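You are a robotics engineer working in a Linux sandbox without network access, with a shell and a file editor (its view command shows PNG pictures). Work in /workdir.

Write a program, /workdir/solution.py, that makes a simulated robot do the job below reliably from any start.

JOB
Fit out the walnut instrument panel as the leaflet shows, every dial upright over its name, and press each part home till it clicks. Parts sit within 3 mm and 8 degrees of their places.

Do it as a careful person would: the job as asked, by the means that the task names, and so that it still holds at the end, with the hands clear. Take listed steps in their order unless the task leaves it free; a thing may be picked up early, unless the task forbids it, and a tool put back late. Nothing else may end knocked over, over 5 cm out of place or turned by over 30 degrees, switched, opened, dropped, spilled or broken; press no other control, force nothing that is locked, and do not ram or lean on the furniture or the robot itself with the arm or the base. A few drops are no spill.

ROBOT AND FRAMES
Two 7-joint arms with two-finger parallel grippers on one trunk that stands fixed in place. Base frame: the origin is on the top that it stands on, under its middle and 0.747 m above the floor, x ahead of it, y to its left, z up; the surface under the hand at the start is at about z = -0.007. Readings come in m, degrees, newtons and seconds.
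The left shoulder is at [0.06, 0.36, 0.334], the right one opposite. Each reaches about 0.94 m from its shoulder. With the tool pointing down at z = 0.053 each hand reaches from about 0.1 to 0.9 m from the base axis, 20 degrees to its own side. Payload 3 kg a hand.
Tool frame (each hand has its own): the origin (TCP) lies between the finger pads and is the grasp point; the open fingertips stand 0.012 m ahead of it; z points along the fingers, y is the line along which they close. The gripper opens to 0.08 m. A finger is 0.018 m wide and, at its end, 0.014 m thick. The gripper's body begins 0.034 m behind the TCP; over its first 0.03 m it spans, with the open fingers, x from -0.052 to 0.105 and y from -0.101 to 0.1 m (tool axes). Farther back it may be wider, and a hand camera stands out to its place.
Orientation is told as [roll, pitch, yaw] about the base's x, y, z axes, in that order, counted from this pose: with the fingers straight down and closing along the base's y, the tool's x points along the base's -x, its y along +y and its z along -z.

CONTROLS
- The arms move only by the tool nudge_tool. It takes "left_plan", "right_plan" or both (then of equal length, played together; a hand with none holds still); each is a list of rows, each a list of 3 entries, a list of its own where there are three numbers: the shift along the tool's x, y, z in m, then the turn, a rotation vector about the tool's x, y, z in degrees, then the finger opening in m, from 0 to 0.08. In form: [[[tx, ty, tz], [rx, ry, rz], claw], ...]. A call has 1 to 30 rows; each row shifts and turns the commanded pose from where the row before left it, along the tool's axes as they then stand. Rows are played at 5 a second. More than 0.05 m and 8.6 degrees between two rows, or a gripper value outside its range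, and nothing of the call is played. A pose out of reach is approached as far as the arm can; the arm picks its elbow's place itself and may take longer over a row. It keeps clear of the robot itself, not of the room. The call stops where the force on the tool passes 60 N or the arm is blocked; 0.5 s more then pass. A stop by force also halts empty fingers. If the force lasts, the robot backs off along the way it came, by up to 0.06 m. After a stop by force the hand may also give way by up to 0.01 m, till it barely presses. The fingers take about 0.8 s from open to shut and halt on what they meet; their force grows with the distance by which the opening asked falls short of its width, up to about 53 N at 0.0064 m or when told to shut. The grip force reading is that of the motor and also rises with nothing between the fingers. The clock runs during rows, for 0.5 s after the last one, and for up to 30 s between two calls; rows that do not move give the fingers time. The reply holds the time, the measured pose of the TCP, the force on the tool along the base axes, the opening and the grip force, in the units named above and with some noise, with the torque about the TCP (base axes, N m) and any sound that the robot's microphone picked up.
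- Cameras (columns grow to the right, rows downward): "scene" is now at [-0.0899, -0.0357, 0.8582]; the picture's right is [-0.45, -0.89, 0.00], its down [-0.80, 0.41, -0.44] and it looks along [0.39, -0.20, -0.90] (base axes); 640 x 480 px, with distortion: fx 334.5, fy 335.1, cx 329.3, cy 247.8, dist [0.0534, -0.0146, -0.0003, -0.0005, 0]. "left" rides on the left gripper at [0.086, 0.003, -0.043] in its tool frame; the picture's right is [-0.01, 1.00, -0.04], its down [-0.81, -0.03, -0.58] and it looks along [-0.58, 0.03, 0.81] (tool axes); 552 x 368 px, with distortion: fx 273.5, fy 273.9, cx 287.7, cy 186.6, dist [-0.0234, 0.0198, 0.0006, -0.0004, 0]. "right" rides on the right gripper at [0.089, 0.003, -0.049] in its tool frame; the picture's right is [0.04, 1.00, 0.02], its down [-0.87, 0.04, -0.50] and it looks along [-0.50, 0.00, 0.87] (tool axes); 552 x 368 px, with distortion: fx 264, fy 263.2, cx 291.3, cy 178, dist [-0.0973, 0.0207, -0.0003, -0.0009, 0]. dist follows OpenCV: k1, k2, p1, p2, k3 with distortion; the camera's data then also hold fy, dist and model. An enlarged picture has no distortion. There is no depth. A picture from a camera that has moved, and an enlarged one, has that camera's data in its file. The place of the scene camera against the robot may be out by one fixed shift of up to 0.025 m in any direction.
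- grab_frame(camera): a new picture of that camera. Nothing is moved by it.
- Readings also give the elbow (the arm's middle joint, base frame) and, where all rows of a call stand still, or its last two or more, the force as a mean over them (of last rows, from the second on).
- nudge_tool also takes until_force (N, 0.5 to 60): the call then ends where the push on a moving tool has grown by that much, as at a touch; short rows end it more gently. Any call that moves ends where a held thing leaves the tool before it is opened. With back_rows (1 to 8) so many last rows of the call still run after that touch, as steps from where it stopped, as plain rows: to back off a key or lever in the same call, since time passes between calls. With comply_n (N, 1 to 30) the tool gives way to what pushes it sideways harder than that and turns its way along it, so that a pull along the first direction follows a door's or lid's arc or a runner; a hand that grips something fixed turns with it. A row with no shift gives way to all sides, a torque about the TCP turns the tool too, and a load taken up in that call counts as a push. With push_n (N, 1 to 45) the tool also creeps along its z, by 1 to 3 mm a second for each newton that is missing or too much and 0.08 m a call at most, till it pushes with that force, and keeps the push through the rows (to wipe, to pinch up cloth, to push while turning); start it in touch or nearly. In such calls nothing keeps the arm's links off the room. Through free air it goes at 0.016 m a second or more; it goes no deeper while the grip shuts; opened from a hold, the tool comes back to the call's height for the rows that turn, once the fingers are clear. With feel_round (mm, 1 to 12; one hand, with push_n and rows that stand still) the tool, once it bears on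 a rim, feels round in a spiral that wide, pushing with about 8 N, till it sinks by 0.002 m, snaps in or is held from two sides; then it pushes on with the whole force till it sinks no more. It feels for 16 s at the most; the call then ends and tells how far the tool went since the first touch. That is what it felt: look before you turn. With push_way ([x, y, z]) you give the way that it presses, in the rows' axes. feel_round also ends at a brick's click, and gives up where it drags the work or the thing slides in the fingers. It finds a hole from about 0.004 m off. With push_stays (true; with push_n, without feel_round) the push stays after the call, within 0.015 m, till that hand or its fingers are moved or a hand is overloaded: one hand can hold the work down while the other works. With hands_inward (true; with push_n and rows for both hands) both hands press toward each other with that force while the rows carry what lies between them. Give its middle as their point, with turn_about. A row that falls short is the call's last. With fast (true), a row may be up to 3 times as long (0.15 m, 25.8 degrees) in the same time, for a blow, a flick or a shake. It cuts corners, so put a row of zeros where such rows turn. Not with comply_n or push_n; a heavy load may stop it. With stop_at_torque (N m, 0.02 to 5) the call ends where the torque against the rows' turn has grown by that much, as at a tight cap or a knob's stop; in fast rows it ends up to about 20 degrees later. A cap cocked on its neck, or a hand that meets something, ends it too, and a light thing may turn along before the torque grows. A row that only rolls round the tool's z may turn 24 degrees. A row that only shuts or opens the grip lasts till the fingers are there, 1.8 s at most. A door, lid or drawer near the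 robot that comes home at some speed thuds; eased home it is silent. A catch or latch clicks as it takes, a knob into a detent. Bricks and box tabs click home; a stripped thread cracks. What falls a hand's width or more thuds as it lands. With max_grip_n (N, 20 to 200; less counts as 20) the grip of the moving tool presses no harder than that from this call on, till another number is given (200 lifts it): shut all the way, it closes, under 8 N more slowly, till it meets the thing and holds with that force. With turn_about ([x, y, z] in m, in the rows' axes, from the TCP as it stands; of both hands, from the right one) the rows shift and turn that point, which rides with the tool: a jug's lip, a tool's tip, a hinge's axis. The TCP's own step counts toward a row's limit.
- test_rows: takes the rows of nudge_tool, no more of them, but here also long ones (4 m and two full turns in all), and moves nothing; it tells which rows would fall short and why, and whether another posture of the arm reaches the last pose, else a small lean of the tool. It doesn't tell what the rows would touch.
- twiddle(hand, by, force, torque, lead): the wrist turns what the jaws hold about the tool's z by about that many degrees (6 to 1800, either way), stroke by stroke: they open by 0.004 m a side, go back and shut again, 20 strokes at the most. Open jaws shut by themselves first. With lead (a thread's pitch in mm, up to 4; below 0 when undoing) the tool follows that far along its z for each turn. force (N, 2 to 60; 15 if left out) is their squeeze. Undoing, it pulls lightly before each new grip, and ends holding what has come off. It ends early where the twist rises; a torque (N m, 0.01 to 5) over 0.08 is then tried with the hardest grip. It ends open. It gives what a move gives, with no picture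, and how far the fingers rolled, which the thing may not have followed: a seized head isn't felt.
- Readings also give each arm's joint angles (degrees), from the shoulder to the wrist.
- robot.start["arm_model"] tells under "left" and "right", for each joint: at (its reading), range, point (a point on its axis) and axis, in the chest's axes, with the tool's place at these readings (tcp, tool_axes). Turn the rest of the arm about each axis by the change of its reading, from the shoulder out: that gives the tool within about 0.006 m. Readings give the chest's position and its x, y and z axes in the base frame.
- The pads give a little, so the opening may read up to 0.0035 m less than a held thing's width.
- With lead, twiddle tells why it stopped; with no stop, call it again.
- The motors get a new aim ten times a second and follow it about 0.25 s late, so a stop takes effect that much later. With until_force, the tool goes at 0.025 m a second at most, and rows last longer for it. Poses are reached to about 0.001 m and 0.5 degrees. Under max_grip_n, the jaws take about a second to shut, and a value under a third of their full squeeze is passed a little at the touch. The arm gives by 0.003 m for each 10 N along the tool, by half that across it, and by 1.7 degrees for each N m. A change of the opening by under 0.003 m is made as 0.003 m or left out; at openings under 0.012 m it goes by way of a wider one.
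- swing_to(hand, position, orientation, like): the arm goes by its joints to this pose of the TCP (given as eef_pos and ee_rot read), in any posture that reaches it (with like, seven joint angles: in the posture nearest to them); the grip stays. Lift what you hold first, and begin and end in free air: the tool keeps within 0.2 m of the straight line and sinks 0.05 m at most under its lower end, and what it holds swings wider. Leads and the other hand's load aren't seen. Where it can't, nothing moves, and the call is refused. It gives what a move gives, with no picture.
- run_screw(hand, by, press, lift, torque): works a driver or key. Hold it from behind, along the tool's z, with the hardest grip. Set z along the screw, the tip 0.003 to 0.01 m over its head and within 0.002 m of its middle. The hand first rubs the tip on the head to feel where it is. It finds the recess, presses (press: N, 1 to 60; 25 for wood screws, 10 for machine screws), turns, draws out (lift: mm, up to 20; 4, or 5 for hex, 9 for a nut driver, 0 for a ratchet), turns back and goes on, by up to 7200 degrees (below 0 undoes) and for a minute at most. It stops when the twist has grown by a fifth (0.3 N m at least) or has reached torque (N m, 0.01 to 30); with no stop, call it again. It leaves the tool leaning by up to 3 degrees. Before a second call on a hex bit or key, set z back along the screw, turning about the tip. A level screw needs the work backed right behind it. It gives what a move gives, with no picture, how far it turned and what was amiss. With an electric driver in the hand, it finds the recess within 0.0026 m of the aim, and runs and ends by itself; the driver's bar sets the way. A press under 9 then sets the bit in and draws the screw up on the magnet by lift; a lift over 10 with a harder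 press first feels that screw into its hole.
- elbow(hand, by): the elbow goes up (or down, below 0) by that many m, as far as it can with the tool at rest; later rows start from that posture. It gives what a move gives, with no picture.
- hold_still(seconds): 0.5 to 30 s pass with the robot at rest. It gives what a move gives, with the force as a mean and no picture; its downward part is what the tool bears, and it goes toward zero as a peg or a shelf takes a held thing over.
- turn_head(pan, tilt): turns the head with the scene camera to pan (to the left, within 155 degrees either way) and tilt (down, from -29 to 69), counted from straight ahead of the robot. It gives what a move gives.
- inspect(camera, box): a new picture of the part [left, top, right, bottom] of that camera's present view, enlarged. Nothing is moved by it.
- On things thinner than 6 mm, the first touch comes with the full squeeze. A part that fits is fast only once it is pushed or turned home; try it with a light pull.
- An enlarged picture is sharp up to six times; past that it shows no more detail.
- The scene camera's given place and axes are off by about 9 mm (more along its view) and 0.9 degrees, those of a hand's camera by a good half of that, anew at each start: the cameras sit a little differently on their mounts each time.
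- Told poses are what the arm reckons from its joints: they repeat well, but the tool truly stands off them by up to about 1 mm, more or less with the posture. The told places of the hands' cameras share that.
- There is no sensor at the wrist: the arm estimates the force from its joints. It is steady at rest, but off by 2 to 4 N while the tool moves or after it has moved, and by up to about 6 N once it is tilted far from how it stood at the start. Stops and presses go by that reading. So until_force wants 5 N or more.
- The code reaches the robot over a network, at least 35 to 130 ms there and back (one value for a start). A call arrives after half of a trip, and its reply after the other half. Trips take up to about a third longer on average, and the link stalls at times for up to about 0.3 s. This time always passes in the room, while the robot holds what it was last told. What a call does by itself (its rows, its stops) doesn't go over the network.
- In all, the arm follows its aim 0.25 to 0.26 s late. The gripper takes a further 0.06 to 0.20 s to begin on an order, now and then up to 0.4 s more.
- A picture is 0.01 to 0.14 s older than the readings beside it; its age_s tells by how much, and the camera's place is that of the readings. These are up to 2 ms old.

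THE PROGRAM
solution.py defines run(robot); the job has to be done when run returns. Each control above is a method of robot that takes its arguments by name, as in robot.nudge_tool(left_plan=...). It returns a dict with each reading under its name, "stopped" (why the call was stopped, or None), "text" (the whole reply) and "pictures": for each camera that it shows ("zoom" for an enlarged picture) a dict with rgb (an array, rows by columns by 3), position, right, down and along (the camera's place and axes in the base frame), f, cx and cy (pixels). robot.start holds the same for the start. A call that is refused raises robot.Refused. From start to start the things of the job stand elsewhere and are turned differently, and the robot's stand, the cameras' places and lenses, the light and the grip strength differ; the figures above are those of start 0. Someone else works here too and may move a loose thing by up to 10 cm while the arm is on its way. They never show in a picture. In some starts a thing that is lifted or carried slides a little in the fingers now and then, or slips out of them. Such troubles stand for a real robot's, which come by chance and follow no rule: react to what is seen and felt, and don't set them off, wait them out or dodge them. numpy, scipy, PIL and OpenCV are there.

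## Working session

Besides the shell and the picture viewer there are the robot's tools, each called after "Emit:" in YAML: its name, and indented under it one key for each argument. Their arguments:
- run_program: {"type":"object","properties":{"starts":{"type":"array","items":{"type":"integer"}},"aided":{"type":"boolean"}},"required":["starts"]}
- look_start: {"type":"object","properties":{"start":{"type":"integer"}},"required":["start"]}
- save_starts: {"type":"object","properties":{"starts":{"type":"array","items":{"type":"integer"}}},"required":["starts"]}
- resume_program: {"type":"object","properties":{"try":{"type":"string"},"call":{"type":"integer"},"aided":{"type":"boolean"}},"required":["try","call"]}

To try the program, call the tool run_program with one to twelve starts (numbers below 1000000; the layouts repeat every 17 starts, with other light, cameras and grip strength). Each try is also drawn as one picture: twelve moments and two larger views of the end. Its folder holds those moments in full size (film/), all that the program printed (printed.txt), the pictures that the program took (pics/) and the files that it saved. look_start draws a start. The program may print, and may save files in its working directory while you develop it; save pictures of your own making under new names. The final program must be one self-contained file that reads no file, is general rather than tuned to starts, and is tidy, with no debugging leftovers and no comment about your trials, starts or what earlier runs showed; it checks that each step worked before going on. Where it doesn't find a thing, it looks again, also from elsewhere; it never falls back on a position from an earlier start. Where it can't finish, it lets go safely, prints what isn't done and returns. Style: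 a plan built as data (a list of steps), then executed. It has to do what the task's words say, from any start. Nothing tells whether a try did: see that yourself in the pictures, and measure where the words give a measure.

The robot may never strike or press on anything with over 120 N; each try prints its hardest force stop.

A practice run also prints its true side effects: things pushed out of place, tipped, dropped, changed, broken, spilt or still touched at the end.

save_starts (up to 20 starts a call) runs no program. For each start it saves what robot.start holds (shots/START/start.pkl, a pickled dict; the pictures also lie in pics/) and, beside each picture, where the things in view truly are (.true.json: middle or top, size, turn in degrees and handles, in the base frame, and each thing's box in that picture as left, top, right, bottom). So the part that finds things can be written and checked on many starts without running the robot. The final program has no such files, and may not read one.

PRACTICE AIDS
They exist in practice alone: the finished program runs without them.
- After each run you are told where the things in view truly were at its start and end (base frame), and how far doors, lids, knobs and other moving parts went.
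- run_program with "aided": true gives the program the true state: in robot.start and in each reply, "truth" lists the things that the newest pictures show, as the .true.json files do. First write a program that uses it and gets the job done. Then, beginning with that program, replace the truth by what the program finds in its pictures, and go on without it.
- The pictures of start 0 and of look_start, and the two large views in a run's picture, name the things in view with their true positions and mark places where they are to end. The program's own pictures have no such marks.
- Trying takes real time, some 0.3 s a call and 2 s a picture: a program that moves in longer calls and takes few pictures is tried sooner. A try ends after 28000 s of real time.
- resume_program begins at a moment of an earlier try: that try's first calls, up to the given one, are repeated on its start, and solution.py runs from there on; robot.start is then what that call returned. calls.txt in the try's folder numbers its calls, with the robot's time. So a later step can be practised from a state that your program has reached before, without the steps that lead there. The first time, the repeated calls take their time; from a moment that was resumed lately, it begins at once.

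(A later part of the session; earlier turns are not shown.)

```bash
cd /workdir && cat dev/src/70_job.py
```

```text
# ---------------------------------------------------------------- handling the parts

FIRM = 52.0                                 # the hardest press, in newtons
GIVE = np.array([0.2, 0.2, 0.28]) * MM      # how far the arm yields to each newton


class Handling:
    """Carries out one transfer of a part."""

    def __init__(self, place, way):
        self.place, self.arms, self.panel, self.way = place, place.arms, place.panel, way
        self.name, self.part, self.kind = way.hand, way.part, way.part.kind
        self.scale = place.panel.scale * MM
        self.hold, self.grip = way.hold, way.hold.grip
        self.clicks_before = place.arms.clicks

    @property
    def tool(self):
        return self.arms.pose(self.name)

    @property
    def held_pose(self):
        return composed(self.tool, inverted(self.grip))

    @property
    def clicked(self):
        return self.arms.clicks > self.clicks_before

    def steep_over(self, pose, point):
        """The pose raised till the camera looks steeply down on the point."""
        eye = moved(self.arms.eye[self.name], pose) - point
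        slant = np.radians(max(28, 8 - lean_of(pose[1])))
        return raised(pose, max(np.hypot(*eye[:2]) / np.tan(slant) - eye[2], 0.085))

    def over_pick(self):
        """Two poses straight above the grasp: one for a steep view of the part and one for a close view."""
        def unhindered(pose):
            higher = [raised(pose, height) for height in np.arange(0, 0.15, 0.01)]
            sights = [np.linspace(top, moved(self.arms.eye[self.name], pose) - 0.02 * UP) for pose in higher]
            return higher[np.argmax([room.depths(sight)[0] <= 0 for sight in sights])]

        grasp, room = self.way.pick, self.place.room_without(self.part)
        top = np.r_[self.part.middle[:2], self.part.body(self.panel.scale)[:, 2].max()]
        tips = (grasp[0] + lowest_edge(grasp[1]))[2]
        return map(unhindered, (self.steep_over(grasp, top), raised(grasp, max(top[2] + 0.02, self.panel.table + 0.05) - tips)))

    def look_at(self, pieces, pose):
        points = moved(np.vstack([piece.points for piece in pieces]) * self.scale, pose)
        return self.arms.enlarged(self.name, round_about(points, 0.007))

    def over_goal(self, height):
        return composed(raised(self.way.goal, height), self.grip)

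    def load(self):
        return [moved(self.kind.points * self.scale, inverted(self.grip))]

    def in_reach(self):
        """Whether the robot itself finds the way open, even with the grasp a little nearer to its body."""
        self.place.make_way_for(self.name)
        hand, room = Hand(self.arms, self.name, self.hold.opening), self.place.room
        position, axes = self.way.pick
        base = min(hand.bases, key=lambda base: apart(base, position))
        grasp, poses = (position + 3 * MM * unit((base - position) * [1, 1, 0]), axes), []
        for start, goal in ((self.arms.aim[self.name], grasp), (grasp, self.over_goal(0))):
            _, arch, last = hand.route(room, start, goal)
            poses += [*(arch[index] for index in np.linspace(0, len(arch) - 1, 9).astype(int)), last]
        return self.arms.reaches(self.name, poses)

    def take(self):
        arms, name, part = self.arms, self.name, self.part
        arms.opening[name] = self.hold.opening
        views = []
        for hover, reach in zip(self.over_pick(), ((5, 5, 0), (1.9, 1.9, 1.9))):
            self.place.travel(name, hover)
            views.append(self.look_at(part.showing, part.pose))
            if located(part, self.panel.scale, views[-1:], (5, 5, 0))[1] < 0.25:
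                raise Trouble(f"the {self.kind.name} is not where it was")
            part.pose = pose = located(part, self.panel.scale, views, reach)[0]
        if arms.feel(name, self.way.pick) > 2.5 * MM:
            raise Trouble(f"the fingers met something on their way to the {self.kind.name}")
        arms.grip(name, 0.0)
        if not self.holds():
            raise Trouble(f"the fingers did not close on the {self.kind.name}")
        planned = inverted(self.hold.grip)
        x, _, z = moved(pose[0], inverted(self.tool))
        self.grip = inverted((np.array([x, planned[0][1], z]), planned[1]))

    def check_hold(self):
        """Looks at how the part sits in the fingers, and goes by that from here on."""
        kind, expected = self.kind, self.held_pose
        view = self.look_at(kind.pieces, expected)
        frame = turn_z(bearing(self.tool[1][:, 1]) - 90)
        pose, share = measure(kind.pieces, expected, self.panel.scale, [view], (1, 1, 0.3, 0.5, 1, 0), frame)
        slid, better = measure(kind.pieces, expected, self.panel.scale, [view], (3, 1.5, 8, 0.5, 8, 0), frame)
        if better > max(share + 0.12, 0.45):
            pose = slid
        self.grip = composed(inverted(pose), self.tool)

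    def insert(self, seat):
        """Lowers the part into its seat; where it catches on the rim, the hand feels round for the way in."""
        arms, name, kind = self.arms, self.name, self.kind
        on_rim = self.panel.at(*seat, kind.mouth + kind.length)[2]
        depth = on_rim - self.way.goal[0][2]
        self.place.travel(name, self.over_goal(depth + 0.018), self.load())
        self.check_hold()
        position, axes = self.over_goal(0)
        lowest = self.way.release[0][2]
        for width in (2, 4, 6):
            arms.move(name, self.over_goal(depth + 0.006), step=0.008)
            arms.feel(name, (np.r_[position[:2], lowest], axes), step=0.002)
            if self.held_pose[0][2] > on_rim - 0.004:
                arms.feel_round(name, width)
            if not self.holds():
                raise Trouble(f"the {kind.name} has slipped out of the fingers")
            if self.held_pose[0][2] < on_rim - 0.004:
                return
            arms.move(name, raised(self.tool, 0.006), step=0.008)
        raise Trouble(f"the {kind.name} does not go into its seat")

    def set_down(self, pose):
        clear = 0.015 + 0.03 * (self.kind.stands != self.kind.length)
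        self.place.travel(self.name, composed(raised(pose, clear), self.grip), self.load(), settle=0)
        self.arms.feel(self.name, composed(raised(pose, -0.001), self.grip), step=0.002)
        self.part.pose = pose

    def put_back(self):
        """Sets the part down where it was taken, or else straight below."""
        arms, name = self.arms, self.name
        try:
            self.set_down(spun(self.part.pose, self.way.spin))
        except Trouble:
            arms.feel(name, raised(self.tool, self.panel.table - self.tool[0][2]))

    def holds(self):
        width = self.arms.width(self.name) + 1.4 * MM
        return self.arms.squeezes(self.name) and (width > 4 * MM if self.hold.rough else abs(width - self.hold.width) < 2.5 * MM)

    def back_off(self):
        self.arms.grip(self.name, self.hold.opening)
        self.arms.move(self.name, raised(self.arms.aim[self.name], 0.04), step=0.015)

    def let_go(self):
        """Opens the fingers and lifts them clear of the part's top."""
        arms, name = self.arms, self.name
        depth = (self.load()[0] @ self.tool[1][2]).max() - lowest_edge(self.tool[1])[2]
        arms.grip(name, max(self.hold.width, arms.width(name) + MM) + TO_LET_GO)
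        arms.move(name, raised(arms.aim[name], depth + 0.006), step=0.015)

    def set_upright(self, seat):
        """Looks at a dial that lies loose in its seat, and turns it by its bezel if it is askew."""
        arms, name, kind = self.arms, self.name, self.kind
        resting = seat_pose(kind, seat, self.panel, 1.5)
        self.grip = grip_at(9 * self.scale, *tool_angles(self.hold.grip[1]))
        for _ in range(4):
            self.place.travel(name, self.steep_over(composed(resting, self.grip), resting[0]))
            pose, agreement = located(Part(kind, resting), self.panel.scale, [self.look_at(kind.head, resting)], (1, 1, 8))
            askew = np.clip(wrap(bearing(pose[1][:, 0]) - self.panel.yaw), -16, 16)
            if agreement < 0.45 or abs(askew) < 4:
                return
            arms.opening[name] = 2 * kind.radius * self.scale + TO_TAKE
            self.place.travel(name, raised(composed(spun(resting, askew / 2), self.grip), 0.025))
            arms.feel(name, composed(spun(resting, askew / 2), self.grip))
            arms.grip(name, 0.0)
            arms.feel(name, composed(spun(resting, -askew / 2), self.grip), force=20)
            self.let_go()

    def press(self, seat, limit):
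        """Presses straight down on the part with the fingertips, harder by steps; tells whether it is home."""
        arms, name, kind = self.arms, self.name, self.kind
        axes = self.way.release[1]
        home = self.panel.at(*seat, kind.seated) - lowest_edge(axes), axes
        arms.grip(name, 38 * self.scale if kind.symmetry == 360 else 0.0)
        arms.move(name, raised(home, min(self.tool[0][2] - home[0][2], 0.025)), step=0.02)
        idle = arms.force(name)
        arms.feel(name, raised(home, -0.004), step=0.002)
        pushed = np.zeros(3)
        for _ in range(8 if kind.clicks else 4):
            if self.clicked or arms.heard("passed its limit"):
                break
            force = arms.force(name) - idle
            more = np.r_[force[:2], -min(limit - force[2], 15)] * GIVE
            pushed += more
            arms.move(name, (arms.aim[name][0] + more, arms.aim[name][1]), step=0.004)
        proud = self.tool[0][2] - home[0][2]
        arms.move(name, (arms.aim[name][0] - pushed + 0.014 * UP, arms.aim[name][1]), step=0.015)
        return proud < 2.5 * MM and (self.clicked or not kind.clicks)


class Fitter:
    """The steps of the job."""

    def __init__(self, robot):
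        self.arms = Arms(robot)
        self.place = Workplace(self.arms)
        self.effort = np.inf        # the highest cost of a way that is worth trying for now
        self.failed = []            # hands and poses in which something went wrong
        self.attempts = Counter()   # for each part and its seat

    def survey(self):
        self.place.make_way_for(None)
        self.place = Workplace(self.arms)
        self.place.survey()

    def choose(self, kind, seat):
        """The easiest transfer that the arm can really make. A part that has fallen goes first."""
        def weight(way):
            alike = [1 + 2 * np.allclose(axes, pose[1], atol=0.3) for hand, (position, axes) in self.failed
                     for pose in (way.pick, way.release) if hand == way.hand and apart(position, pose[0]) < 0.015]
            return way.cost + 0.5 * (way.hand != place.working) + sum(alike)

        place = self.place
        parts = [part for part in place.loose if part.kind is kind]
        fallen = [part for part in parts if not part.upright or place.panel.covers(part.middle)]
        for group, effort in ((fallen, np.inf), ([part for part in parts if part not in fallen], self.effort)):
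            planners = {part: Planner(self.arms, place.room_without(part), place.panel, kind, np.isinf(effort)) for part in group}
            ways = [way for part, planner in planners.items() for way in planner.to_seat(part, seat)]
            if min(map(weight, ways), default=np.inf) > (5 if kind.stands == kind.length else 12):
                ways += [way for part, planner in planners.items() for way in planner.to_table(part, seat)]
            for way in sorted(ways, key=weight)[:60]:
                handling = Handling(place, way)
                if way.cost < effort and handling.in_reach():
                    return handling
        raise Trouble(f"no hand can bring the {kind.name} to its seat" if parts else f"the {kind.name} cannot be found")

    def transfer(self, handling):
        """Takes a part to the goal of its way; tells whether that worked. A part in doubt is looked for afresh."""
        place, way, part, seat = self.place, handling.way, handling.part, handling.way.seat
        try:
            handling.take()
        except Trouble:
            self.failed.append((way.hand, way.pick))
            handling.back_off()
            place.lose(part, part.middle)
            return False
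        place.room = place.room_without(part)
        stood, arrived = part.upright, False
        try:
            if seat:
                handling.insert(seat)
            else:
                handling.set_down(way.goal)
            arrived = True
        except Trouble:
            if handling.holds():
                self.failed.append((way.hand, way.release))
                handling.put_back()
        dropped = not handling.holds()
        handling.let_go()
        if arrived and seat:
            place.note_fitted(part, seat)
        elif dropped:
            place.lose(part, handling.tool[0])
        elif stood and not way.hold.rough:
            place.room = place.room_without()
        else:
            place.check_on(part)
        return arrived

    def fit(self, kind, seat):
        self.place.search(kind)
        while self.attempts[kind, seat] < 12:
            handling = self.choose(kind, seat)
            self.attempts[kind, seat] += 1
            if self.transfer(handling) and handling.way.seat:
                break
            self.place.search(kind)
        else:
            raise Trouble(f"the {kind.name} could not be brought into its seat")
        if kind.symmetry == 360 and not handling.clicked:
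            handling.set_upright(seat)
        if not (handling.press(seat, FIRM) or handling.press(seat, FIRM + 6)):
            print(f"The {kind.name} was pressed firmly but has not clicked.")

    def withdraw(self):
        self.place.make_way_for(None)
```

```bash
cd /workdir && cat dev/src/60_place.py dev/src/90_run.py
```

```text
# ---------------------------------------------------------------- the workplace

SCAN = [(360, -70, 42), (260, -70, 42), (260, -10, 34), (360, -10, 34),      # u and v of the camera, the hand's pitch
        (360, 70, 18), (260, 70, 18), (260, 150, 10), (360, 150, 10)]
LAID_OUT = {"left": [FUEL, OIL, CLOCK, WATER, VOLTS, FERRULE, PULL], "right": [*JEWELS, *ROCKERS, KNOB, KNOB]}


def round_about(points, margin):
    """The corners of a box round the points."""
    return np.array(list(itertools.product(*zip(points.min(0) - margin, points.max(0) + margin))))


class Workplace:
    """Knows what stands where, finds it out with the hands' cameras and moves the hands clear of it."""

    def __init__(self, arms):
        self.arms = arms
        self.panel = None
        self.fixtures = shoulder_bodies(arms.limb.values())
        self.loose, self.blocks, self.fitted = [], {}, {}
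        self.room = Room(TALLEST + 0.03, self.fixtures)
        self.working = None         # the hand that is not parked
        self.first_views = []       # the bench before anything was moved
        self.lost = {}              # by kind: a missing part as it last stood
        self.leads = {}             # by kind: spots near which a missing part may be, the likeliest first
        self.ruled_out = {}         # by kind: spots at which it was looked for in vain

    def bodies(self, but=None):
        parts = (*self.loose, *self.lost.values(), *self.blocks.values(), *self.fitted.values())
        return self.fixtures + [part.body(self.panel.scale) for part in parts if part is not but]

    def supports(self):
        """What a part may come to rest on: colours and corners, from the lowest to the highest."""
        panel = self.panel
        blocks = [(WOOD, block.body(panel.scale)) for block in self.blocks.values()]
        return [(MAT, panel.at(*corners(3000, 2 * WALL / panel.scale / MM, -PANEL_HEIGHT).T)), *blocks,
                (WALNUT, panel.at(*corners(*PANEL_SIZE, 0).T))]

    def room_without(self, part=None):
        return Room(self.panel.table, self.bodies(part))

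    def make_way_for(self, name):
        if self.working not in (None, name):
            self.park(self.working)

    def travel(self, name, goal, load=(), settle=2):
        """Brings a hand to a pose from above. Beside tall things, the elbow is set right before it comes down."""
        def arrives(pose):
            there = arms.move(name, *hand.route(self.room, arms.aim[name], pose), step=0.025 if load else 0.045, settle=settle)
            if arms.reading["stopped"]:
                raise Trouble(f"the {name} hand was {arms.reading['stopped']}")
            there = there or np.linalg.norm(arms.pose(name)[0] - pose[0]) < 3 * MM
            arms.raise_elbow(name, 0.1 if there and not tight else 0.025)
            return there

        arms = self.arms
        self.make_way_for(name)
        self.working = name
        hand = Hand(arms, name, max(arms.opening[name], arms.width(name)), load)
        walled = self.room.walled(hand.sweep(goal)).any()
        before = hand.limb.drawn_in(goal, INNER_REACH) if walled else goal
        lift = self.room.lift(hand.sweep(before))
        tight = walled or lift > min(self.room.lift(moved(hand.points, goal)), 0.1)
        stops = [raised(before, lift), goal] if tight and apart(arms.aim[name][0], goal[0]) > 0.01 else [goal]
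        for stop in stops:
            if not (arrives(stop) or arrives(stop)):
                raise Trouble(f"the {name} hand cannot reach that far")

    def park(self, name, settle=0):
        """Takes a hand out of the way, high over its own side of the bench."""
        arms, rest = self.arms, (np.array([0.31, 0.43 * SIDE[name], 0.7]), tool_axes(0, 18))
        for _ in range(4):
            try:
                self.travel(name, rest, settle=settle)
                self.working = None
                return
            except Trouble:
                if arms.pose(name)[0][2] > TALLEST + 0.08:
                    arms.swing(name, rest)
                else:
                    arms.work_free(name)
        raise Trouble(f"the {name} arm is caught")

    def face(self, name, target, distance, yaw, pitch):
        """Brings a camera to bear on the target, as near to this yaw and pitch as is easy; tells whether it could."""
        arms = self.arms
        hand, options = Hand(arms, name, OPEN), []
        for turn, tilt in itertools.product(range(-180, 180, 15), (-10, 0, 10, 20)):
            wanted = arms.sighting(name, target, distance, tool_axes(yaw + turn, pitch + tilt))
            pose = hand.limb.drawn_in(wanted, 0.66)
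            shortfall = np.linalg.norm(pose[0] - wanted[0])
            options.append((abs(turn) / 30 + abs(tilt) / 10 + shortfall / 0.05 + 2 * hand.strain(self.room, pose), pose))
        options = [(cost, pose, hand.sweep(pose)) for cost, pose in sorted(options, key=lambda option: option[0])[:24]]
        cost, pose = min(((cost + self.room.lift(sweep) / 0.08 + 10 * self.room.walled(sweep).any(), pose)
                          for cost, pose, sweep in options), key=lambda option: option[0])
        if np.isinf(cost):
            return False
        arms.opening[name] = OPEN
        try:
            self.travel(name, pose)
        except Trouble:
            return False
        return True

    def overlook(self):
        """Finds the panel roughly, from the places where the hands wait."""
        spots = []
        for name in sorted(HANDS, key=lambda name: SIDE[name] * self.arms.pose(name)[0][1]):
            self.park(name, settle=2)
            spots.append(spot_panel(self.arms.picture(name)))
        _, self.panel = max(spots, key=lambda spot: spot[0])

    def scan_side(self, name):
        """Plain and enlarged pictures of the bench on this hand's side of the panel."""
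        panel, side = self.panel, -SIDE[name]
        for u, v, pitch in SCAN:
            if self.face(name, panel.at(side * u, v) * [1, 1, 0] + 0.54 * UP, 0, panel.yaw + 90, pitch):
                region = corners(350, 300, -40, 1.5 * v + 10) + [side * 325, 0, 0]
                yield self.arms.picture(name), self.arms.enlarged(name, panel.at(*region.T))

    def sight_panel(self, name, stations):
        """Pictures of the panel's holes from stations given as (turn from the arm's direction, pitch, distance)."""
        panel, shoulder = self.panel, self.arms.limb[name].shoulder
        u = min((-100, 0, 100), key=lambda u: abs(apart(panel.at(u, 0), shoulder) - 0.45))
        target = panel.at(u, -15)
        for turn, pitch, distance in stations:
            if self.face(name, target, distance, bearing(target - shoulder) - SIDE[name] * turn, pitch):
                yield self.arms.enlarged(name, panel.at(*(corners(120 + 310 * distance, 400 * distance + 30, 0, -15) + [u, 0, 0]).T))
                if distance < 0.3:
                    yield self.arms.picture(name)

    def calibrate(self, views, doubts):
        for doubt in doubts:
            self.panel, counts = adjust(self.panel, self.arms.mount, views, doubt)
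        return min(counts.values())

    def survey(self):
        """Measures the panel and the cameras' mounts, and finds the parts and whatever else stands about."""
        self.overlook()
        wide, near, holes = [], [], []
        for name in HANDS:
            for plain, enlarged in self.scan_side(name):
                wide.append(plain)
                near.append(enlarged)
            holes += self.sight_panel(name, [(-60, 22, 0.44), (-10, 10, 0.42), (50, 22, 0.44)])
        self.calibrate(holes, (0.02, 0.012))
        self.calibrate(holes + near + wide, (0.006, 0.002))
        points = standing_points(wide, self.panel.table)
        self.furnish(points, wide)
        local = self.panel.local(points)
        for name in HANDS[::-1]:
            holes += self.sight_panel(name, [(70, 8, 0.17), (0, 35, 0.19), (-60, 8, 0.17)])
        if self.calibrate(holes + near + wide, (0.004, 0.0015)) < 25:
            raise Trouble("too few of the panel's holes were seen")
        for name, kinds in LAID_OUT.items():
            self.take_stock(kinds, [view for view in near if view.hand == name],
                            sorted((-130 * SIDE[name], -540 * SIDE[name])), (-250, 420))
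        for kind in self.missing():
            self.search(kind)
        self.furnish(self.panel.at(*local.T), wide)
        self.first_views = holes + near + wide

    def furnish(self, points, views):
        panel = self.panel
        self.fixtures = shoulder_bodies(self.arms.limb.values()) + panel_bodies(panel) + leaflet_bodies(points, views, panel)
        self.fixtures += clutter_bodies(points, self.bodies())
        self.room = self.room_without()

    def take_stock(self, kinds, views, u_range, v_range):
        if views:
            parts = find_parts(kinds, views, self.panel, u_range, v_range, self.loose)
            self.loose += parts
            self.blocks.update(find_blocks(parts, views, self.panel))

    def missing(self):
        kinds = [kind for kinds in LAID_OUT.values() for kind in kinds]
        for part in (*self.loose, *self.fitted.values()):
            kinds.remove(part.kind)
        return kinds

    def quarters(self, spot):
        """Spots that cover the whole bench, the nearest first."""
        return sorted((self.panel.at(u, v) for u in (-340, 0, 340) for v in (-100, 230)), key=lambda other: apart(other, spot))

    def note_fitted(self, part, seat):
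        self.loose.remove(part)
        self.fitted[part.kind, seat] = Part(part.kind, seat_pose(part.kind, seat, self.panel))
        self.room = self.room_without()

    def lose(self, part, spot):
        """Gives a part up as missing, last seen at this spot."""
        self.loose.remove(part)
        self.lost[part.kind], self.leads[part.kind], self.ruled_out[part.kind] = part, [spot, spot, *self.quarters(spot)], []

    def check_on(self, part):
        """Sees how a part has come to rest that was set down on edge."""
        self.room = self.room_without()
        self.lose(part, part.middle)
        self.examine(part)

    def search(self, kind):
        """Follows the leads till no part of this kind is missing."""
        leads = self.leads.setdefault(kind, self.quarters(self.panel.origin))
        while leads and kind in self.missing():
            self.look_round(kind, leads.pop(0))

    def handiest(self, spot, reach):
        return min(HANDS, key=lambda name: abs(apart(spot, self.arms.limb[name].shoulder) - reach) - 0.03 * (name == self.working))

    def taken(self, spot):
        return any(apart(spot, part.middle) < (part.kind.radius + 2) * MM for part in (*self.loose, *self.fitted.values()))

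    def look_round(self, wanted, spot):
        """Looks round a spot for a missing part, and sees whether the others there still stand in their places."""
        arms, panel, name = self.arms, self.panel, self.handiest(spot, 0.35)
        u, v, _ = panel.local(spot)
        views = [arms.enlarged(name, panel.at(*(corners(300, 300, -40) + [u + du, v + dv, 0]).T))
                 for du, dv, _ in corners(110, 110, 0)
                 if self.face(name, panel.at(u + du, v + dv) * [1, 1, 0] + 0.54 * UP, 0, panel.yaw + 90, 22)]
        if not views:
            return
        near = [part for part in self.loose if part.upright and apart(part.middle, spot) < 0.12 and not panel.covers(part.middle)]
        seen = find_parts(self.missing() + [part.kind for part in near], views, panel, (u - 220, u + 220), (v - 220, v + 220),
                          [part for part in self.loose if part not in near])
        gone = [old for old in near if not any(new.kind is old.kind and apart(old.middle, new.middle) < 4 * MM for new in seen)]
        for part in gone:
            self.lose(part, part.middle)
        for kind in [part.kind for part in gone] + [wanted]:
            tried = self.ruled_out.setdefault(kind, [])
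            guesses = itertools.chain([part for part in gone + seen if part.kind is kind], self.suspects(kind, views, spot))
            guesses = (guess for guess in guesses if not self.taken(guess.middle) and all(apart(guess.middle, old) > 0.015 for old in tried))
            for guess in itertools.islice(guesses, 3):
                if self.examine(guess):
                    break
                tried.append(guess.middle)
        self.blocks.update(find_blocks([part for part in self.loose if apart(part.middle, spot) < 0.15], views, panel))
        self.room = self.room_without()

    def suspects(self, kind, views, spot):
        """How a missing part may be resting in these views; what looked the same at first is less likely to be it."""
        panel, ranked = self.panel, []
        for score, part in strays(kind, views, panel, spot, 220, self.supports()):
            if score > 0.35 and self.room.depths(part.middle[None])[0] < 0.05:
                ranked.append((score * (1 - 0.5 * sameness(part, panel.scale, views, self.first_views or views)), part))
        yield from (part for score, part in sorted(ranked, key=lambda stray: -stray[0]) if score > 0.28)

    def examine(self, guess):
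        """Looks from several sides at a supposed part and notes how it truly rests; tells whether it is there."""
        arms, kind, spot = self.arms, guess.kind, guess.middle
        name = self.handiest(spot, 0.5)
        views = [arms.enlarged(name, round_about(spot[None], kind.length / 2 * MM + 0.02))
                 for turn, pitch in ((-60, -8), (0, 22), (0, 48), (60, -8))
                 if self.face(name, spot, 0.22, bearing(spot - arms.limb[name].shoulder) + turn, pitch)]
        part = recognised(guess, views, self.panel, self.supports()) if len(views) > 1 else None
        if part is None or self.taken(part.middle):
            return False
        self.loose.append(part)
        self.lost.pop(kind, None)
        self.room = self.room_without()
        return True


# ---------------------------------------------------------------- the plan

LEAFLET = [([FUEL, OIL, CLOCK, WATER, VOLTS], DIAL_SEATS), (JEWELS, JEWEL_SEATS), (ROCKERS, ROCKER_SEATS),
           ([FERRULE], [CHOKE_SEAT]), ([PULL], [CHOKE_SEAT]), ([KNOB, KNOB], KNOB_SEATS)]
EFFORTS = (6, 9, np.inf, np.inf)


@dataclass
class Step:
    stage: int          # the steps of one stage may be taken in any order
    title: str
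    action: callable
    arguments: tuple = ()
    done: bool = False


def make_plan():
    plan = [Step(0, "find the panel and the parts", Fitter.survey)]
    for stage, (kinds, seats) in enumerate(LEAFLET, 1):
        plan += [Step(stage, f"fit the {kind.name} in seat {number} of its row", Fitter.fit, (kind, seat))
                 for number, (kind, seat) in enumerate(zip(kinds, seats), 1)]
    return plan


def execute(plan, fitter, refused):
    """Takes the stages in order. An awkward or failed step is put off till the rest of its stage is done."""
    for stage in sorted({step.stage for step in plan}):
        steps = [step for step in plan if step.stage == stage]
        for fitter.effort, step in itertools.product(EFFORTS, steps):
            if not step.done:
                try:
                    step.action(fitter, *step.arguments)
                    step.done = True
                except (Trouble, refused) as trouble:
                    print(f"Put off: {step.title}: {trouble}.")
        if not all(step.done for step in steps):
            return


def run(robot):
    plan, fitter = make_plan(), Fitter(robot)
    execute(plan, fitter, robot.Refused)
    closing = [Step(0, "take the hands clear", Fitter.withdraw)]
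    execute(closing, fitter, robot.Refused)
    for step in plan + closing:
        if not step.done:
            print(f"Not done: {step.title}.")
```

```bash
cd /workdir && cat dev/src/00_head.py dev/src/05_shapes.py dev/src/20_arms.py
```

```text
"""Fits out the walnut instrument panel in the order of the leaflet."""

import functools
import itertools
from collections import Counter
from dataclasses import dataclass

import cv2
import numpy as np
from scipy import ndimage
from scipy.optimize import least_squares, linear_sum_assignment
from scipy.spatial import cKDTree
from scipy.spatial.transform import Rotation, Slerp

MM = 0.001
UP = np.array([0.0, 0.0, 1.0])
HANDS = ("left", "right")
SIDE = {"left": 1, "right": -1}
FINGERS_DOWN = np.diag([-1.0, 1.0, -1.0])


class Trouble(Exception):
    """Something did not go as it should; the message says what."""


def turn_z(degrees):
    c, s = np.cos(np.radians(degrees)), np.sin(np.radians(degrees))
    return np.array([[c, -s, 0], [s, c, 0], [0, 0, 1]])


def turn_about(vector):
    return Rotation.from_rotvec(vector).as_matrix()


def tipped(degrees):
    """A turn that tips z towards x."""
    return turn_about([0, np.radians(degrees), 0])


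def tool_axes(yaw=0.0, pitch=0.0, roll=0.0):
    return Rotation.from_euler("xyz", [roll, pitch, yaw], degrees=True).as_matrix() @ FINGERS_DOWN


def tool_angles(axes):
    """Yaw, pitch and roll."""
    return Rotation.from_matrix(axes @ FINGERS_DOWN).as_euler("xyz", degrees=True)[::-1]


def raised(pose, height):
    return pose[0] + height * UP, pose[1]


def moved(points, pose):
    return pose[0] + points @ pose[1].T


def composed(outer, inner):
    return moved(inner[0], outer), outer[1] @ inner[1]


def inverted(pose):
    return -pose[0] @ pose[1], pose[1].T


def spun(pose, degrees):
    return pose[0], pose[1] @ turn_z(degrees)


def apart(first, second):
    """The distance as seen from above."""
    return np.linalg.norm((first - second)[..., :2], axis=-1)


def bearing(vector):
    return np.degrees(np.arctan2(vector[..., 1], vector[..., 0]))


def wrap(degrees, period=360.0):
    return (degrees + period / 2) % period - period / 2


def unit(vectors):
    return vectors / np.maximum(np.linalg.norm(vectors, axis=-1, keepdims=True), 1e-12)


# ---------------------------------------------------------------- the kit
# Measures of the kit are nominal millimetres; all of them share one scale, which is measured.
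# A part's own origin is the middle of its top; z points up and y to the top of its dial.

CHROME, BLACK, WHITE, CREAM = (150, 150, 150), (50, 50, 52), (205, 205, 195), (215, 212, 180)
RED, ORANGE, YELLOW, GREEN, BLUE = (195, 52, 55), (215, 110, 45), (200, 170, 45), (55, 145, 65), (55, 105, 200)
MAT, WOOD, WALNUT, BRASS = (80, 100, 82), (165, 135, 88), (110, 72, 45), (180, 150, 65)
DIAL_FACE = -1.2


@dataclass(eq=False)
class Piece:
    """A convex solid given by points on it, or a flat patch given by its corners in order."""
    points: np.ndarray
    colour: tuple
    flat: bool = False


def arc(radius, height, first=0.0, last=350.0, count=36):
    angles = np.radians(np.linspace(first, last, count))
    return np.column_stack([radius * np.cos(angles), radius * np.sin(angles), np.full(count, height)])


def corners(width, length, height, middle=0.0):
    return np.array([[x * width / 2, middle + y * length / 2, height] for x, y in ((1, 1), (-1, 1), (-1, -1), (1, -1))])


def lathed(colour, *rings):
    return Piece(np.vstack([arc(*ring) for ring in rings]), colour)


def boxed(colour, *levels):
    return Piece(np.vstack([corners(*level) for level in levels]), colour)


def stroke(colour, angle, inner, outer, width):
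    """A radial line on a dial."""
    return Piece(corners(width, outer - inner, DIAL_FACE, (inner + outer) / 2) @ turn_z(angle - 90).T, colour)


@dataclass(eq=False)
class Kind:
    """How a part looks and how it is handled. The pieces go from the bottom up."""
    name: str
    pieces: list
    radius: float               # half its width between the fingers
    length: float               # from its top to its foot
    stands: float               # its top over the table, as it is laid out
    seated: float               # its top over the panel, once it is home
    holds: tuple                # how far below its top the fingertips may reach, the surest hold first
    symmetry: float = 0.0       # the turn after which it looks the same; 0 for a round part
    mouth: float = 0.0          # how far over the panel its seat begins
    clicks: bool = True         # whether its seat has a catch; the choke pull slides freely in its ferrule
    tint: tuple = None          # the colour that tells it from its like, and how far up its face that shows
    ground: tuple = MAT
    cues: tuple = ("shade",)    # what it is known by, beside its edges

    def points(self):
        return np.vstack([piece.points for piece in self.pieces])

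    def stem(self):
        """How far it goes into its seat."""
        return self.length + self.mouth - self.seated

    def topples(self):
        """The tilt in degrees at which it falls off its foot."""
        foot = self.points[self.points[:, 2] < 0.1 - self.length]
        return float(np.degrees(np.arctan2(foot[:, 0].max(), 0.6 * self.length)))

    def lies(self):
        """The tilt in degrees at which it lies on its side."""
        return max(range(60, 91), key=lambda tilt: ((self.points + 0.45 * self.length * UP) @ tipped(tilt)[2]).min())

    def rests(self):
        """The ways in which it may come to rest, each as its axes in all the turns that look different."""
        turns = np.arange(0, max(self.symmetry, 1), 12.0)
        standing, upended = [turn_z(turn) for turn in turns], [turn_z(turn) @ tipped(180) for turn in turns]
        lying = [[turn_z(turn) @ tipped(self.lies) @ turn_z(roll) for turn in range(0, 360, 10)]
                 for roll in (0, 90)[:1 + (self.symmetry == 180)]]
        return [standing, *lying, upended[:1] if self.symmetry == 360 else upended]

    def resting(self, spot, axes, scale):
        """Its pose when it rests with its middle over a spot."""
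        position = spot + axes[:, 2] * self.length / 2 * scale * MM
        return np.r_[position[:2], spot[2] - (self.points @ axes[2]).min() * scale * MM], axes

    def head(self):
        """The pieces that show when its stem is in a hole."""
        return [piece for piece in self.pieces if piece.points[:, 2].min() > self.mouth - self.seated - 12]


def dial(name, length, marks, **looks):
    case = [lathed(BRASS, (24, -length)), lathed(BRASS, (26, -10), (26, 3 - length), (24, -length)),
            lathed((70, 80, 70), (29, -10), (29, -2), (27.8, 0)), lathed(CHROME, (27.8, 0)), lathed(BLACK, (25, 0))]
    return Kind(name, [*case, *marks, lathed(CHROME, (3, DIAL_FACE))], 29, length, length, 10, (21, 12), 360, **looks)


def gauge(name, length, colour):
    band = Piece(np.vstack([arc(18, DIAL_FACE, 15, 165, 21), arc(12.2, DIAL_FACE, 165, 15, 21)]), colour, flat=True)
    ticks = [stroke(WHITE, angle, 18.8, 22.5, 0.8) for angle in range(15, 166, 15)]
    word = stroke((130, 130, 125), 270, 7.3, 12.7, min(23, 5.5 * len(name)))
    return dial(f"{name} gauge", length, [band, *ticks, word], tint=(colour, 15), cues=("shade", "cast"))


def clock(length):
    ticks = [stroke(BLACK, angle, 18.8 if angle % 90 else 16.8, 22.5, 0.8) for angle in range(0, 360, 30)]
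    hands = [stroke(BLACK, 30, 0, 18.3, 1.2), stroke(BLACK, 145, 0, 12, 1.2)]
    word = stroke((160, 158, 138), 270, 7.6, 12.4, 23)
    return dial("clock", length, [lathed(CREAM, (24.2, DIAL_FACE)), *ticks, *hands, word])


def jewel(name, colour):
    pieces = [lathed(BLACK, (5.5, -14), (5.5, -32.6), (4.3, -34)), lathed(CHROME, (9, -14), (9, -10.3)),
              lathed(colour, (8.4, -10), (8.4, -4.2), (7.4, -2), (5.5, -0.6), (3, 0))]
    return Kind(f"{name} jewel", pieces, 9, 34, 42, 14, (12.5,), tint=(colour, 0), ground=WOOD, cues=("cast",))


def rocker(name, colour, **looks):
    pieces = [boxed(BLACK, (18, 28, -13), (18, 28, -31.5), (15, 25, -33)),
              boxed(BLACK, (21, 32, -13), (23, 34, -12), (23, 34, -5), (21, 32, -4)),
              boxed(colour, (16, 26, -4), (16, 26, 0)),
              *(boxed(WHITE, (9, 1.4, -0.5, middle)) for middle in (-9.6, 9.6))]
    return Kind(f"{name} rocker", pieces, 11.5, 33, 33, 13, (20, 13), 180, **looks)


def block(name, width, length, height):
    return Kind(f"{name} block", [boxed(WOOD, (width, length, 0))], length / 2, height, height, 0, 0, 180)


FERRULE = Kind("choke ferrule", [lathed(BLACK, (3.25, -26.8)), lathed(CHROME, (7, -8.8), (7, -25.6), (6, -26.8)),
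                                 lathed(CHROME, (11, -8.8), (11, -0.4)), lathed(CHROME, (10.5, 0)), lathed(BLACK, (3.25, 0))],
               11, 26.8, 49, 9, (7.5,), ground=WOOD)
PULL = Kind("choke pull", [lathed(CHROME, (3, -16), (3, -47), (2, -48)), lathed(CREAM, (7, -16), (11, -11), (11, -2.5), (9, -0.3)),
                           lathed(CREAM, (9, -0.3))], 11, 48, 56, 25, (14.3,), mouth=9, clicks=False, ground=WOOD)
KNOB = Kind("knob", [lathed(BLACK, (12.8, -17.8), (12.8, -2)), lathed(CHROME, (11.7, -1.7), (6, -0.3))],
            13, 17.8, 17.8, 21, (15.5,), mouth=14)
FUEL, OIL, CLOCK, WATER, VOLTS = (gauge("fuel", 40, YELLOW), gauge("oil", 48, GREEN), clock(56),
                                  gauge("water", 44, BLUE), gauge("volts", 52, RED))
GREEN_JEWEL, BLACK_ROCKER = jewel("green", GREEN), rocker("black", (75, 75, 78))
JEWELS = [GREEN_JEWEL, jewel("red", RED), jewel("blue", BLUE), jewel("yellow", YELLOW), jewel("orange", ORANGE), GREEN_JEWEL]
JEWEL_BLOCK, CHOKE_BLOCK = block("jewel", 130, 80, 28), block("choke", 80, 40, 40)
BLOCK_HOLES = {JEWEL_BLOCK: [(-45, 20, 0), (0, 20, 0), (45, 20, 0)], CHOKE_BLOCK: [(20, 0, 0)]}
BLOCK_HOLDS = {JEWEL_BLOCK: JEWELS, CHOKE_BLOCK: [FERRULE, PULL]}
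ROCKERS = [BLACK_ROCKER, rocker("red", (150, 55, 62), tint=(RED, 0), cues=("shade", "cast")), BLACK_ROCKER, BLACK_ROCKER]


# ---------------------------------------------------------------- arms

OPEN = 0.08
TOUCH = 8.0
SIGHT = np.array([-0.375, 0.0, 0.927])      # tool axes: the middle of what a hand camera sees past the fingers


class Arms:
    """Moves the hands along straight lines and takes their pictures."""

    def __init__(self, robot):
        self.robot = robot
        self.reading = robot.start
        self.aim = {hand: self.pose(hand) for hand in HANDS}
        self.opening = dict.fromkeys(HANDS, OPEN)
        self.clicks = 0
        self.mount = {hand: np.zeros(6) for hand in HANDS}
        chest = np.array(robot.start["chest position"])
        self.limb = {hand: Limb(robot.start["arm_model"][hand], chest) for hand in HANDS}
        self.eye = {}
        for hand in HANDS:
            position, axes = self.pose(hand)
            self.eye[hand] = (robot.start["pictures"][hand]["position"] - position) @ axes

    def pose(self, hand):
        roll, pitch, yaw = self.reading[f"{hand}_ee_rot"]
        return np.array(self.reading[f"{hand}_eef_pos"]), tool_axes(yaw, pitch, roll)

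    def joints(self, hand):
        return np.array(self.reading[f"{hand}_joint angles"])

    def width(self, hand):
        return self.reading[f"{hand}_grip_width"]

    def squeezes(self, hand):
        return self.reading[f"{hand}_grip_force"] > 6

    def force(self, hand):
        return np.array(self.reading[f"{hand}_contact_force"])

    def heard(self, word):
        return word in self.reading["text"]

    def row(self, hand, start, end):
        shift, turn = composed(inverted(start), end)
        return [shift.tolist(), Rotation.from_matrix(turn).as_rotvec(degrees=True).tolist(), self.opening[hand]]

    def rows(self, hand, legs, step):
        """Rows that lead along the legs (a pose or a list of poses each), easing in and out of each."""
        rows = []
        now = self.aim[hand]
        for leg in legs:
            points, frames = map(np.array, zip(now, *(leg if isinstance(leg, list) else [leg])))
            turns = Rotation.from_matrix(frames)
            lengths = np.maximum(np.linalg.norm(np.diff(points, axis=0), axis=1) / step,
                                 np.degrees((turns[:-1].inv() * turns[1:]).magnitude()) / 8.0)
            marks = np.r_[0, np.cumsum(lengths + 1e-6)]
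            shares = np.ones(1) if marks[-1] < 0.6 else np.r_[0.5, np.ones(int(marks[-1])), 0.5]
            for mark in np.minimum(np.cumsum(shares) / shares.sum(), 1) * marks[-1]:
                pose = np.array([np.interp(mark, marks, column) for column in points.T]), Slerp(marks, turns)(mark).as_matrix()
                rows.append(self.row(hand, now, pose))
                now = pose
        return rows

    def rest(self, hand, count):
        return [[[0.0] * 3, [0.0] * 3, self.opening[hand]]] * count

    def play(self, hand, rows, goal=None, **options):
        """Plays rows and keeps track of the commanded pose; tells whether they ran through."""
        for first in range(0, len(rows), 30):
            self.reading = self.robot.nudge_tool(**{f"{hand}_plan": rows[first:first + 30]}, **options)
            self.clicks += self.heard("snap")
            if self.reading["stopped"] or self.heard("out of reach"):
                self.aim[hand] = self.pose(hand)
                return False
        position, axes = self.aim[hand] = self.pose(hand)
        if goal is not None and np.linalg.norm(position - goal[0]) < 3 * MM:
            turn = Rotation.from_matrix(axes.T @ goal[1]).as_rotvec()
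            self.aim[hand] = (position + goal[0]) / 2, axes @ turn_about(turn / 2)
        return True

    def move(self, hand, *legs, step=0.045, settle=0, **options):
        goal = legs[-1][-1] if isinstance(legs[-1], list) else legs[-1]
        return self.play(hand, self.rows(hand, legs, step) + self.rest(hand, settle), goal, **options)

    def feel(self, hand, *legs, step=0.003, force=TOUCH):
        """Moves slowly and stops at a touch; tells how far above its goal the tool stayed."""
        self.move(hand, *legs, step=step, until_force=force)
        return self.pose(hand)[0][2] - legs[-1][0][2]

    def feel_round(self, hand, width):
        """Bears down lightly and circles till what the hand holds sinks in."""
        self.play(hand, self.rest(hand, 2), push_n=TOUCH, feel_round=width, push_way=(-UP @ self.aim[hand][1]).tolist())

    def grip(self, hand, opening):
        self.opening[hand] = opening
        self.play(hand, self.rest(hand, 1), self.aim[hand])

    def reaches(self, hand, poses):
        rows = [self.row(hand, *pair) for pair in zip([self.aim[hand], *poses], poses)]
        try:
            return "every row is in reach" in self.robot.test_rows(**{f"{hand}_plan": rows})["text"]
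        except self.robot.Refused:
            return False

    def raise_elbow(self, hand, tolerance):
        """Brings the elbow back up where it has sagged to one side."""
        posture = self.limb[hand].posture(self.aim[hand])
        if posture is not None and np.linalg.norm(posture[0] - self.reading[f"{hand}_elbow"]) > tolerance:
            self.reading = self.robot.elbow(hand=hand, by=0.3)
            self.aim[hand] = self.pose(hand)

    def work_free(self, hand):
        """Leads an arm that cannot go on up and out, by the steepest way that is open."""
        self.reading = self.robot.elbow(hand=hand, by=0.3)
        position, axes = self.aim[hand] = self.pose(hand)
        for aside in (np.zeros(3), *arc(0.01, 0, 0, 315, 8), *arc(0.03, 0, 0, 315, 8)):
            poses = [(position + aside + height * UP, axes) for height in (0.01, 0.15)]
            if self.reaches(hand, poses):
                self.feel(hand, *poses, force=20)
                return

    def swing(self, hand, pose):
        """Goes to a pose by the joints, into the posture with the elbow up."""
        self.reading = self.robot.swing_to(hand=hand, position=pose[0].tolist(), orientation=tool_angles(pose[1])[::-1].tolist(),
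                                           like=self.limb[hand].posture(pose)[2].tolist())
        self.aim[hand] = self.pose(hand)

    def sighting(self, hand, target, distance, axes):
        """The pose from which the hand's camera sees the target at this distance."""
        return target - axes @ (self.eye[hand] + distance * SIGHT), axes

    def picture(self, hand):
        return self.noted(hand, self.robot.grab_frame(camera=hand)["pictures"][hand])

    def enlarged(self, hand, points):
        """An enlarged picture that holds these points."""
        start = self.robot.start
        lens = Lens(start["pictures"][hand], self.mount[hand])
        roll, pitch, yaw = start[f"{hand}_ee_rot"]
        position, axes = self.pose(hand)
        pixels = lens.project((points - position) @ axes @ tool_axes(yaw, pitch, roll).T + start[f"{hand}_eef_pos"])
        pixels = np.clip(pixels, 0, lens.size)
        half = np.maximum(np.ptp(pixels, axis=0), lens.size / 6) / 2
        middle = np.clip((pixels.min(0) + pixels.max(0)) / 2, half, lens.size - half)
        box = [int(round(edge)) for edge in (*(middle - half), *(middle + half))]
        return self.noted(hand, self.robot.inspect(camera=hand, box=box)["pictures"]["zoom"])

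    def noted(self, hand, picture):
        return View(picture, self.mount[hand], hand, self.pose(hand), self.width(hand))
```

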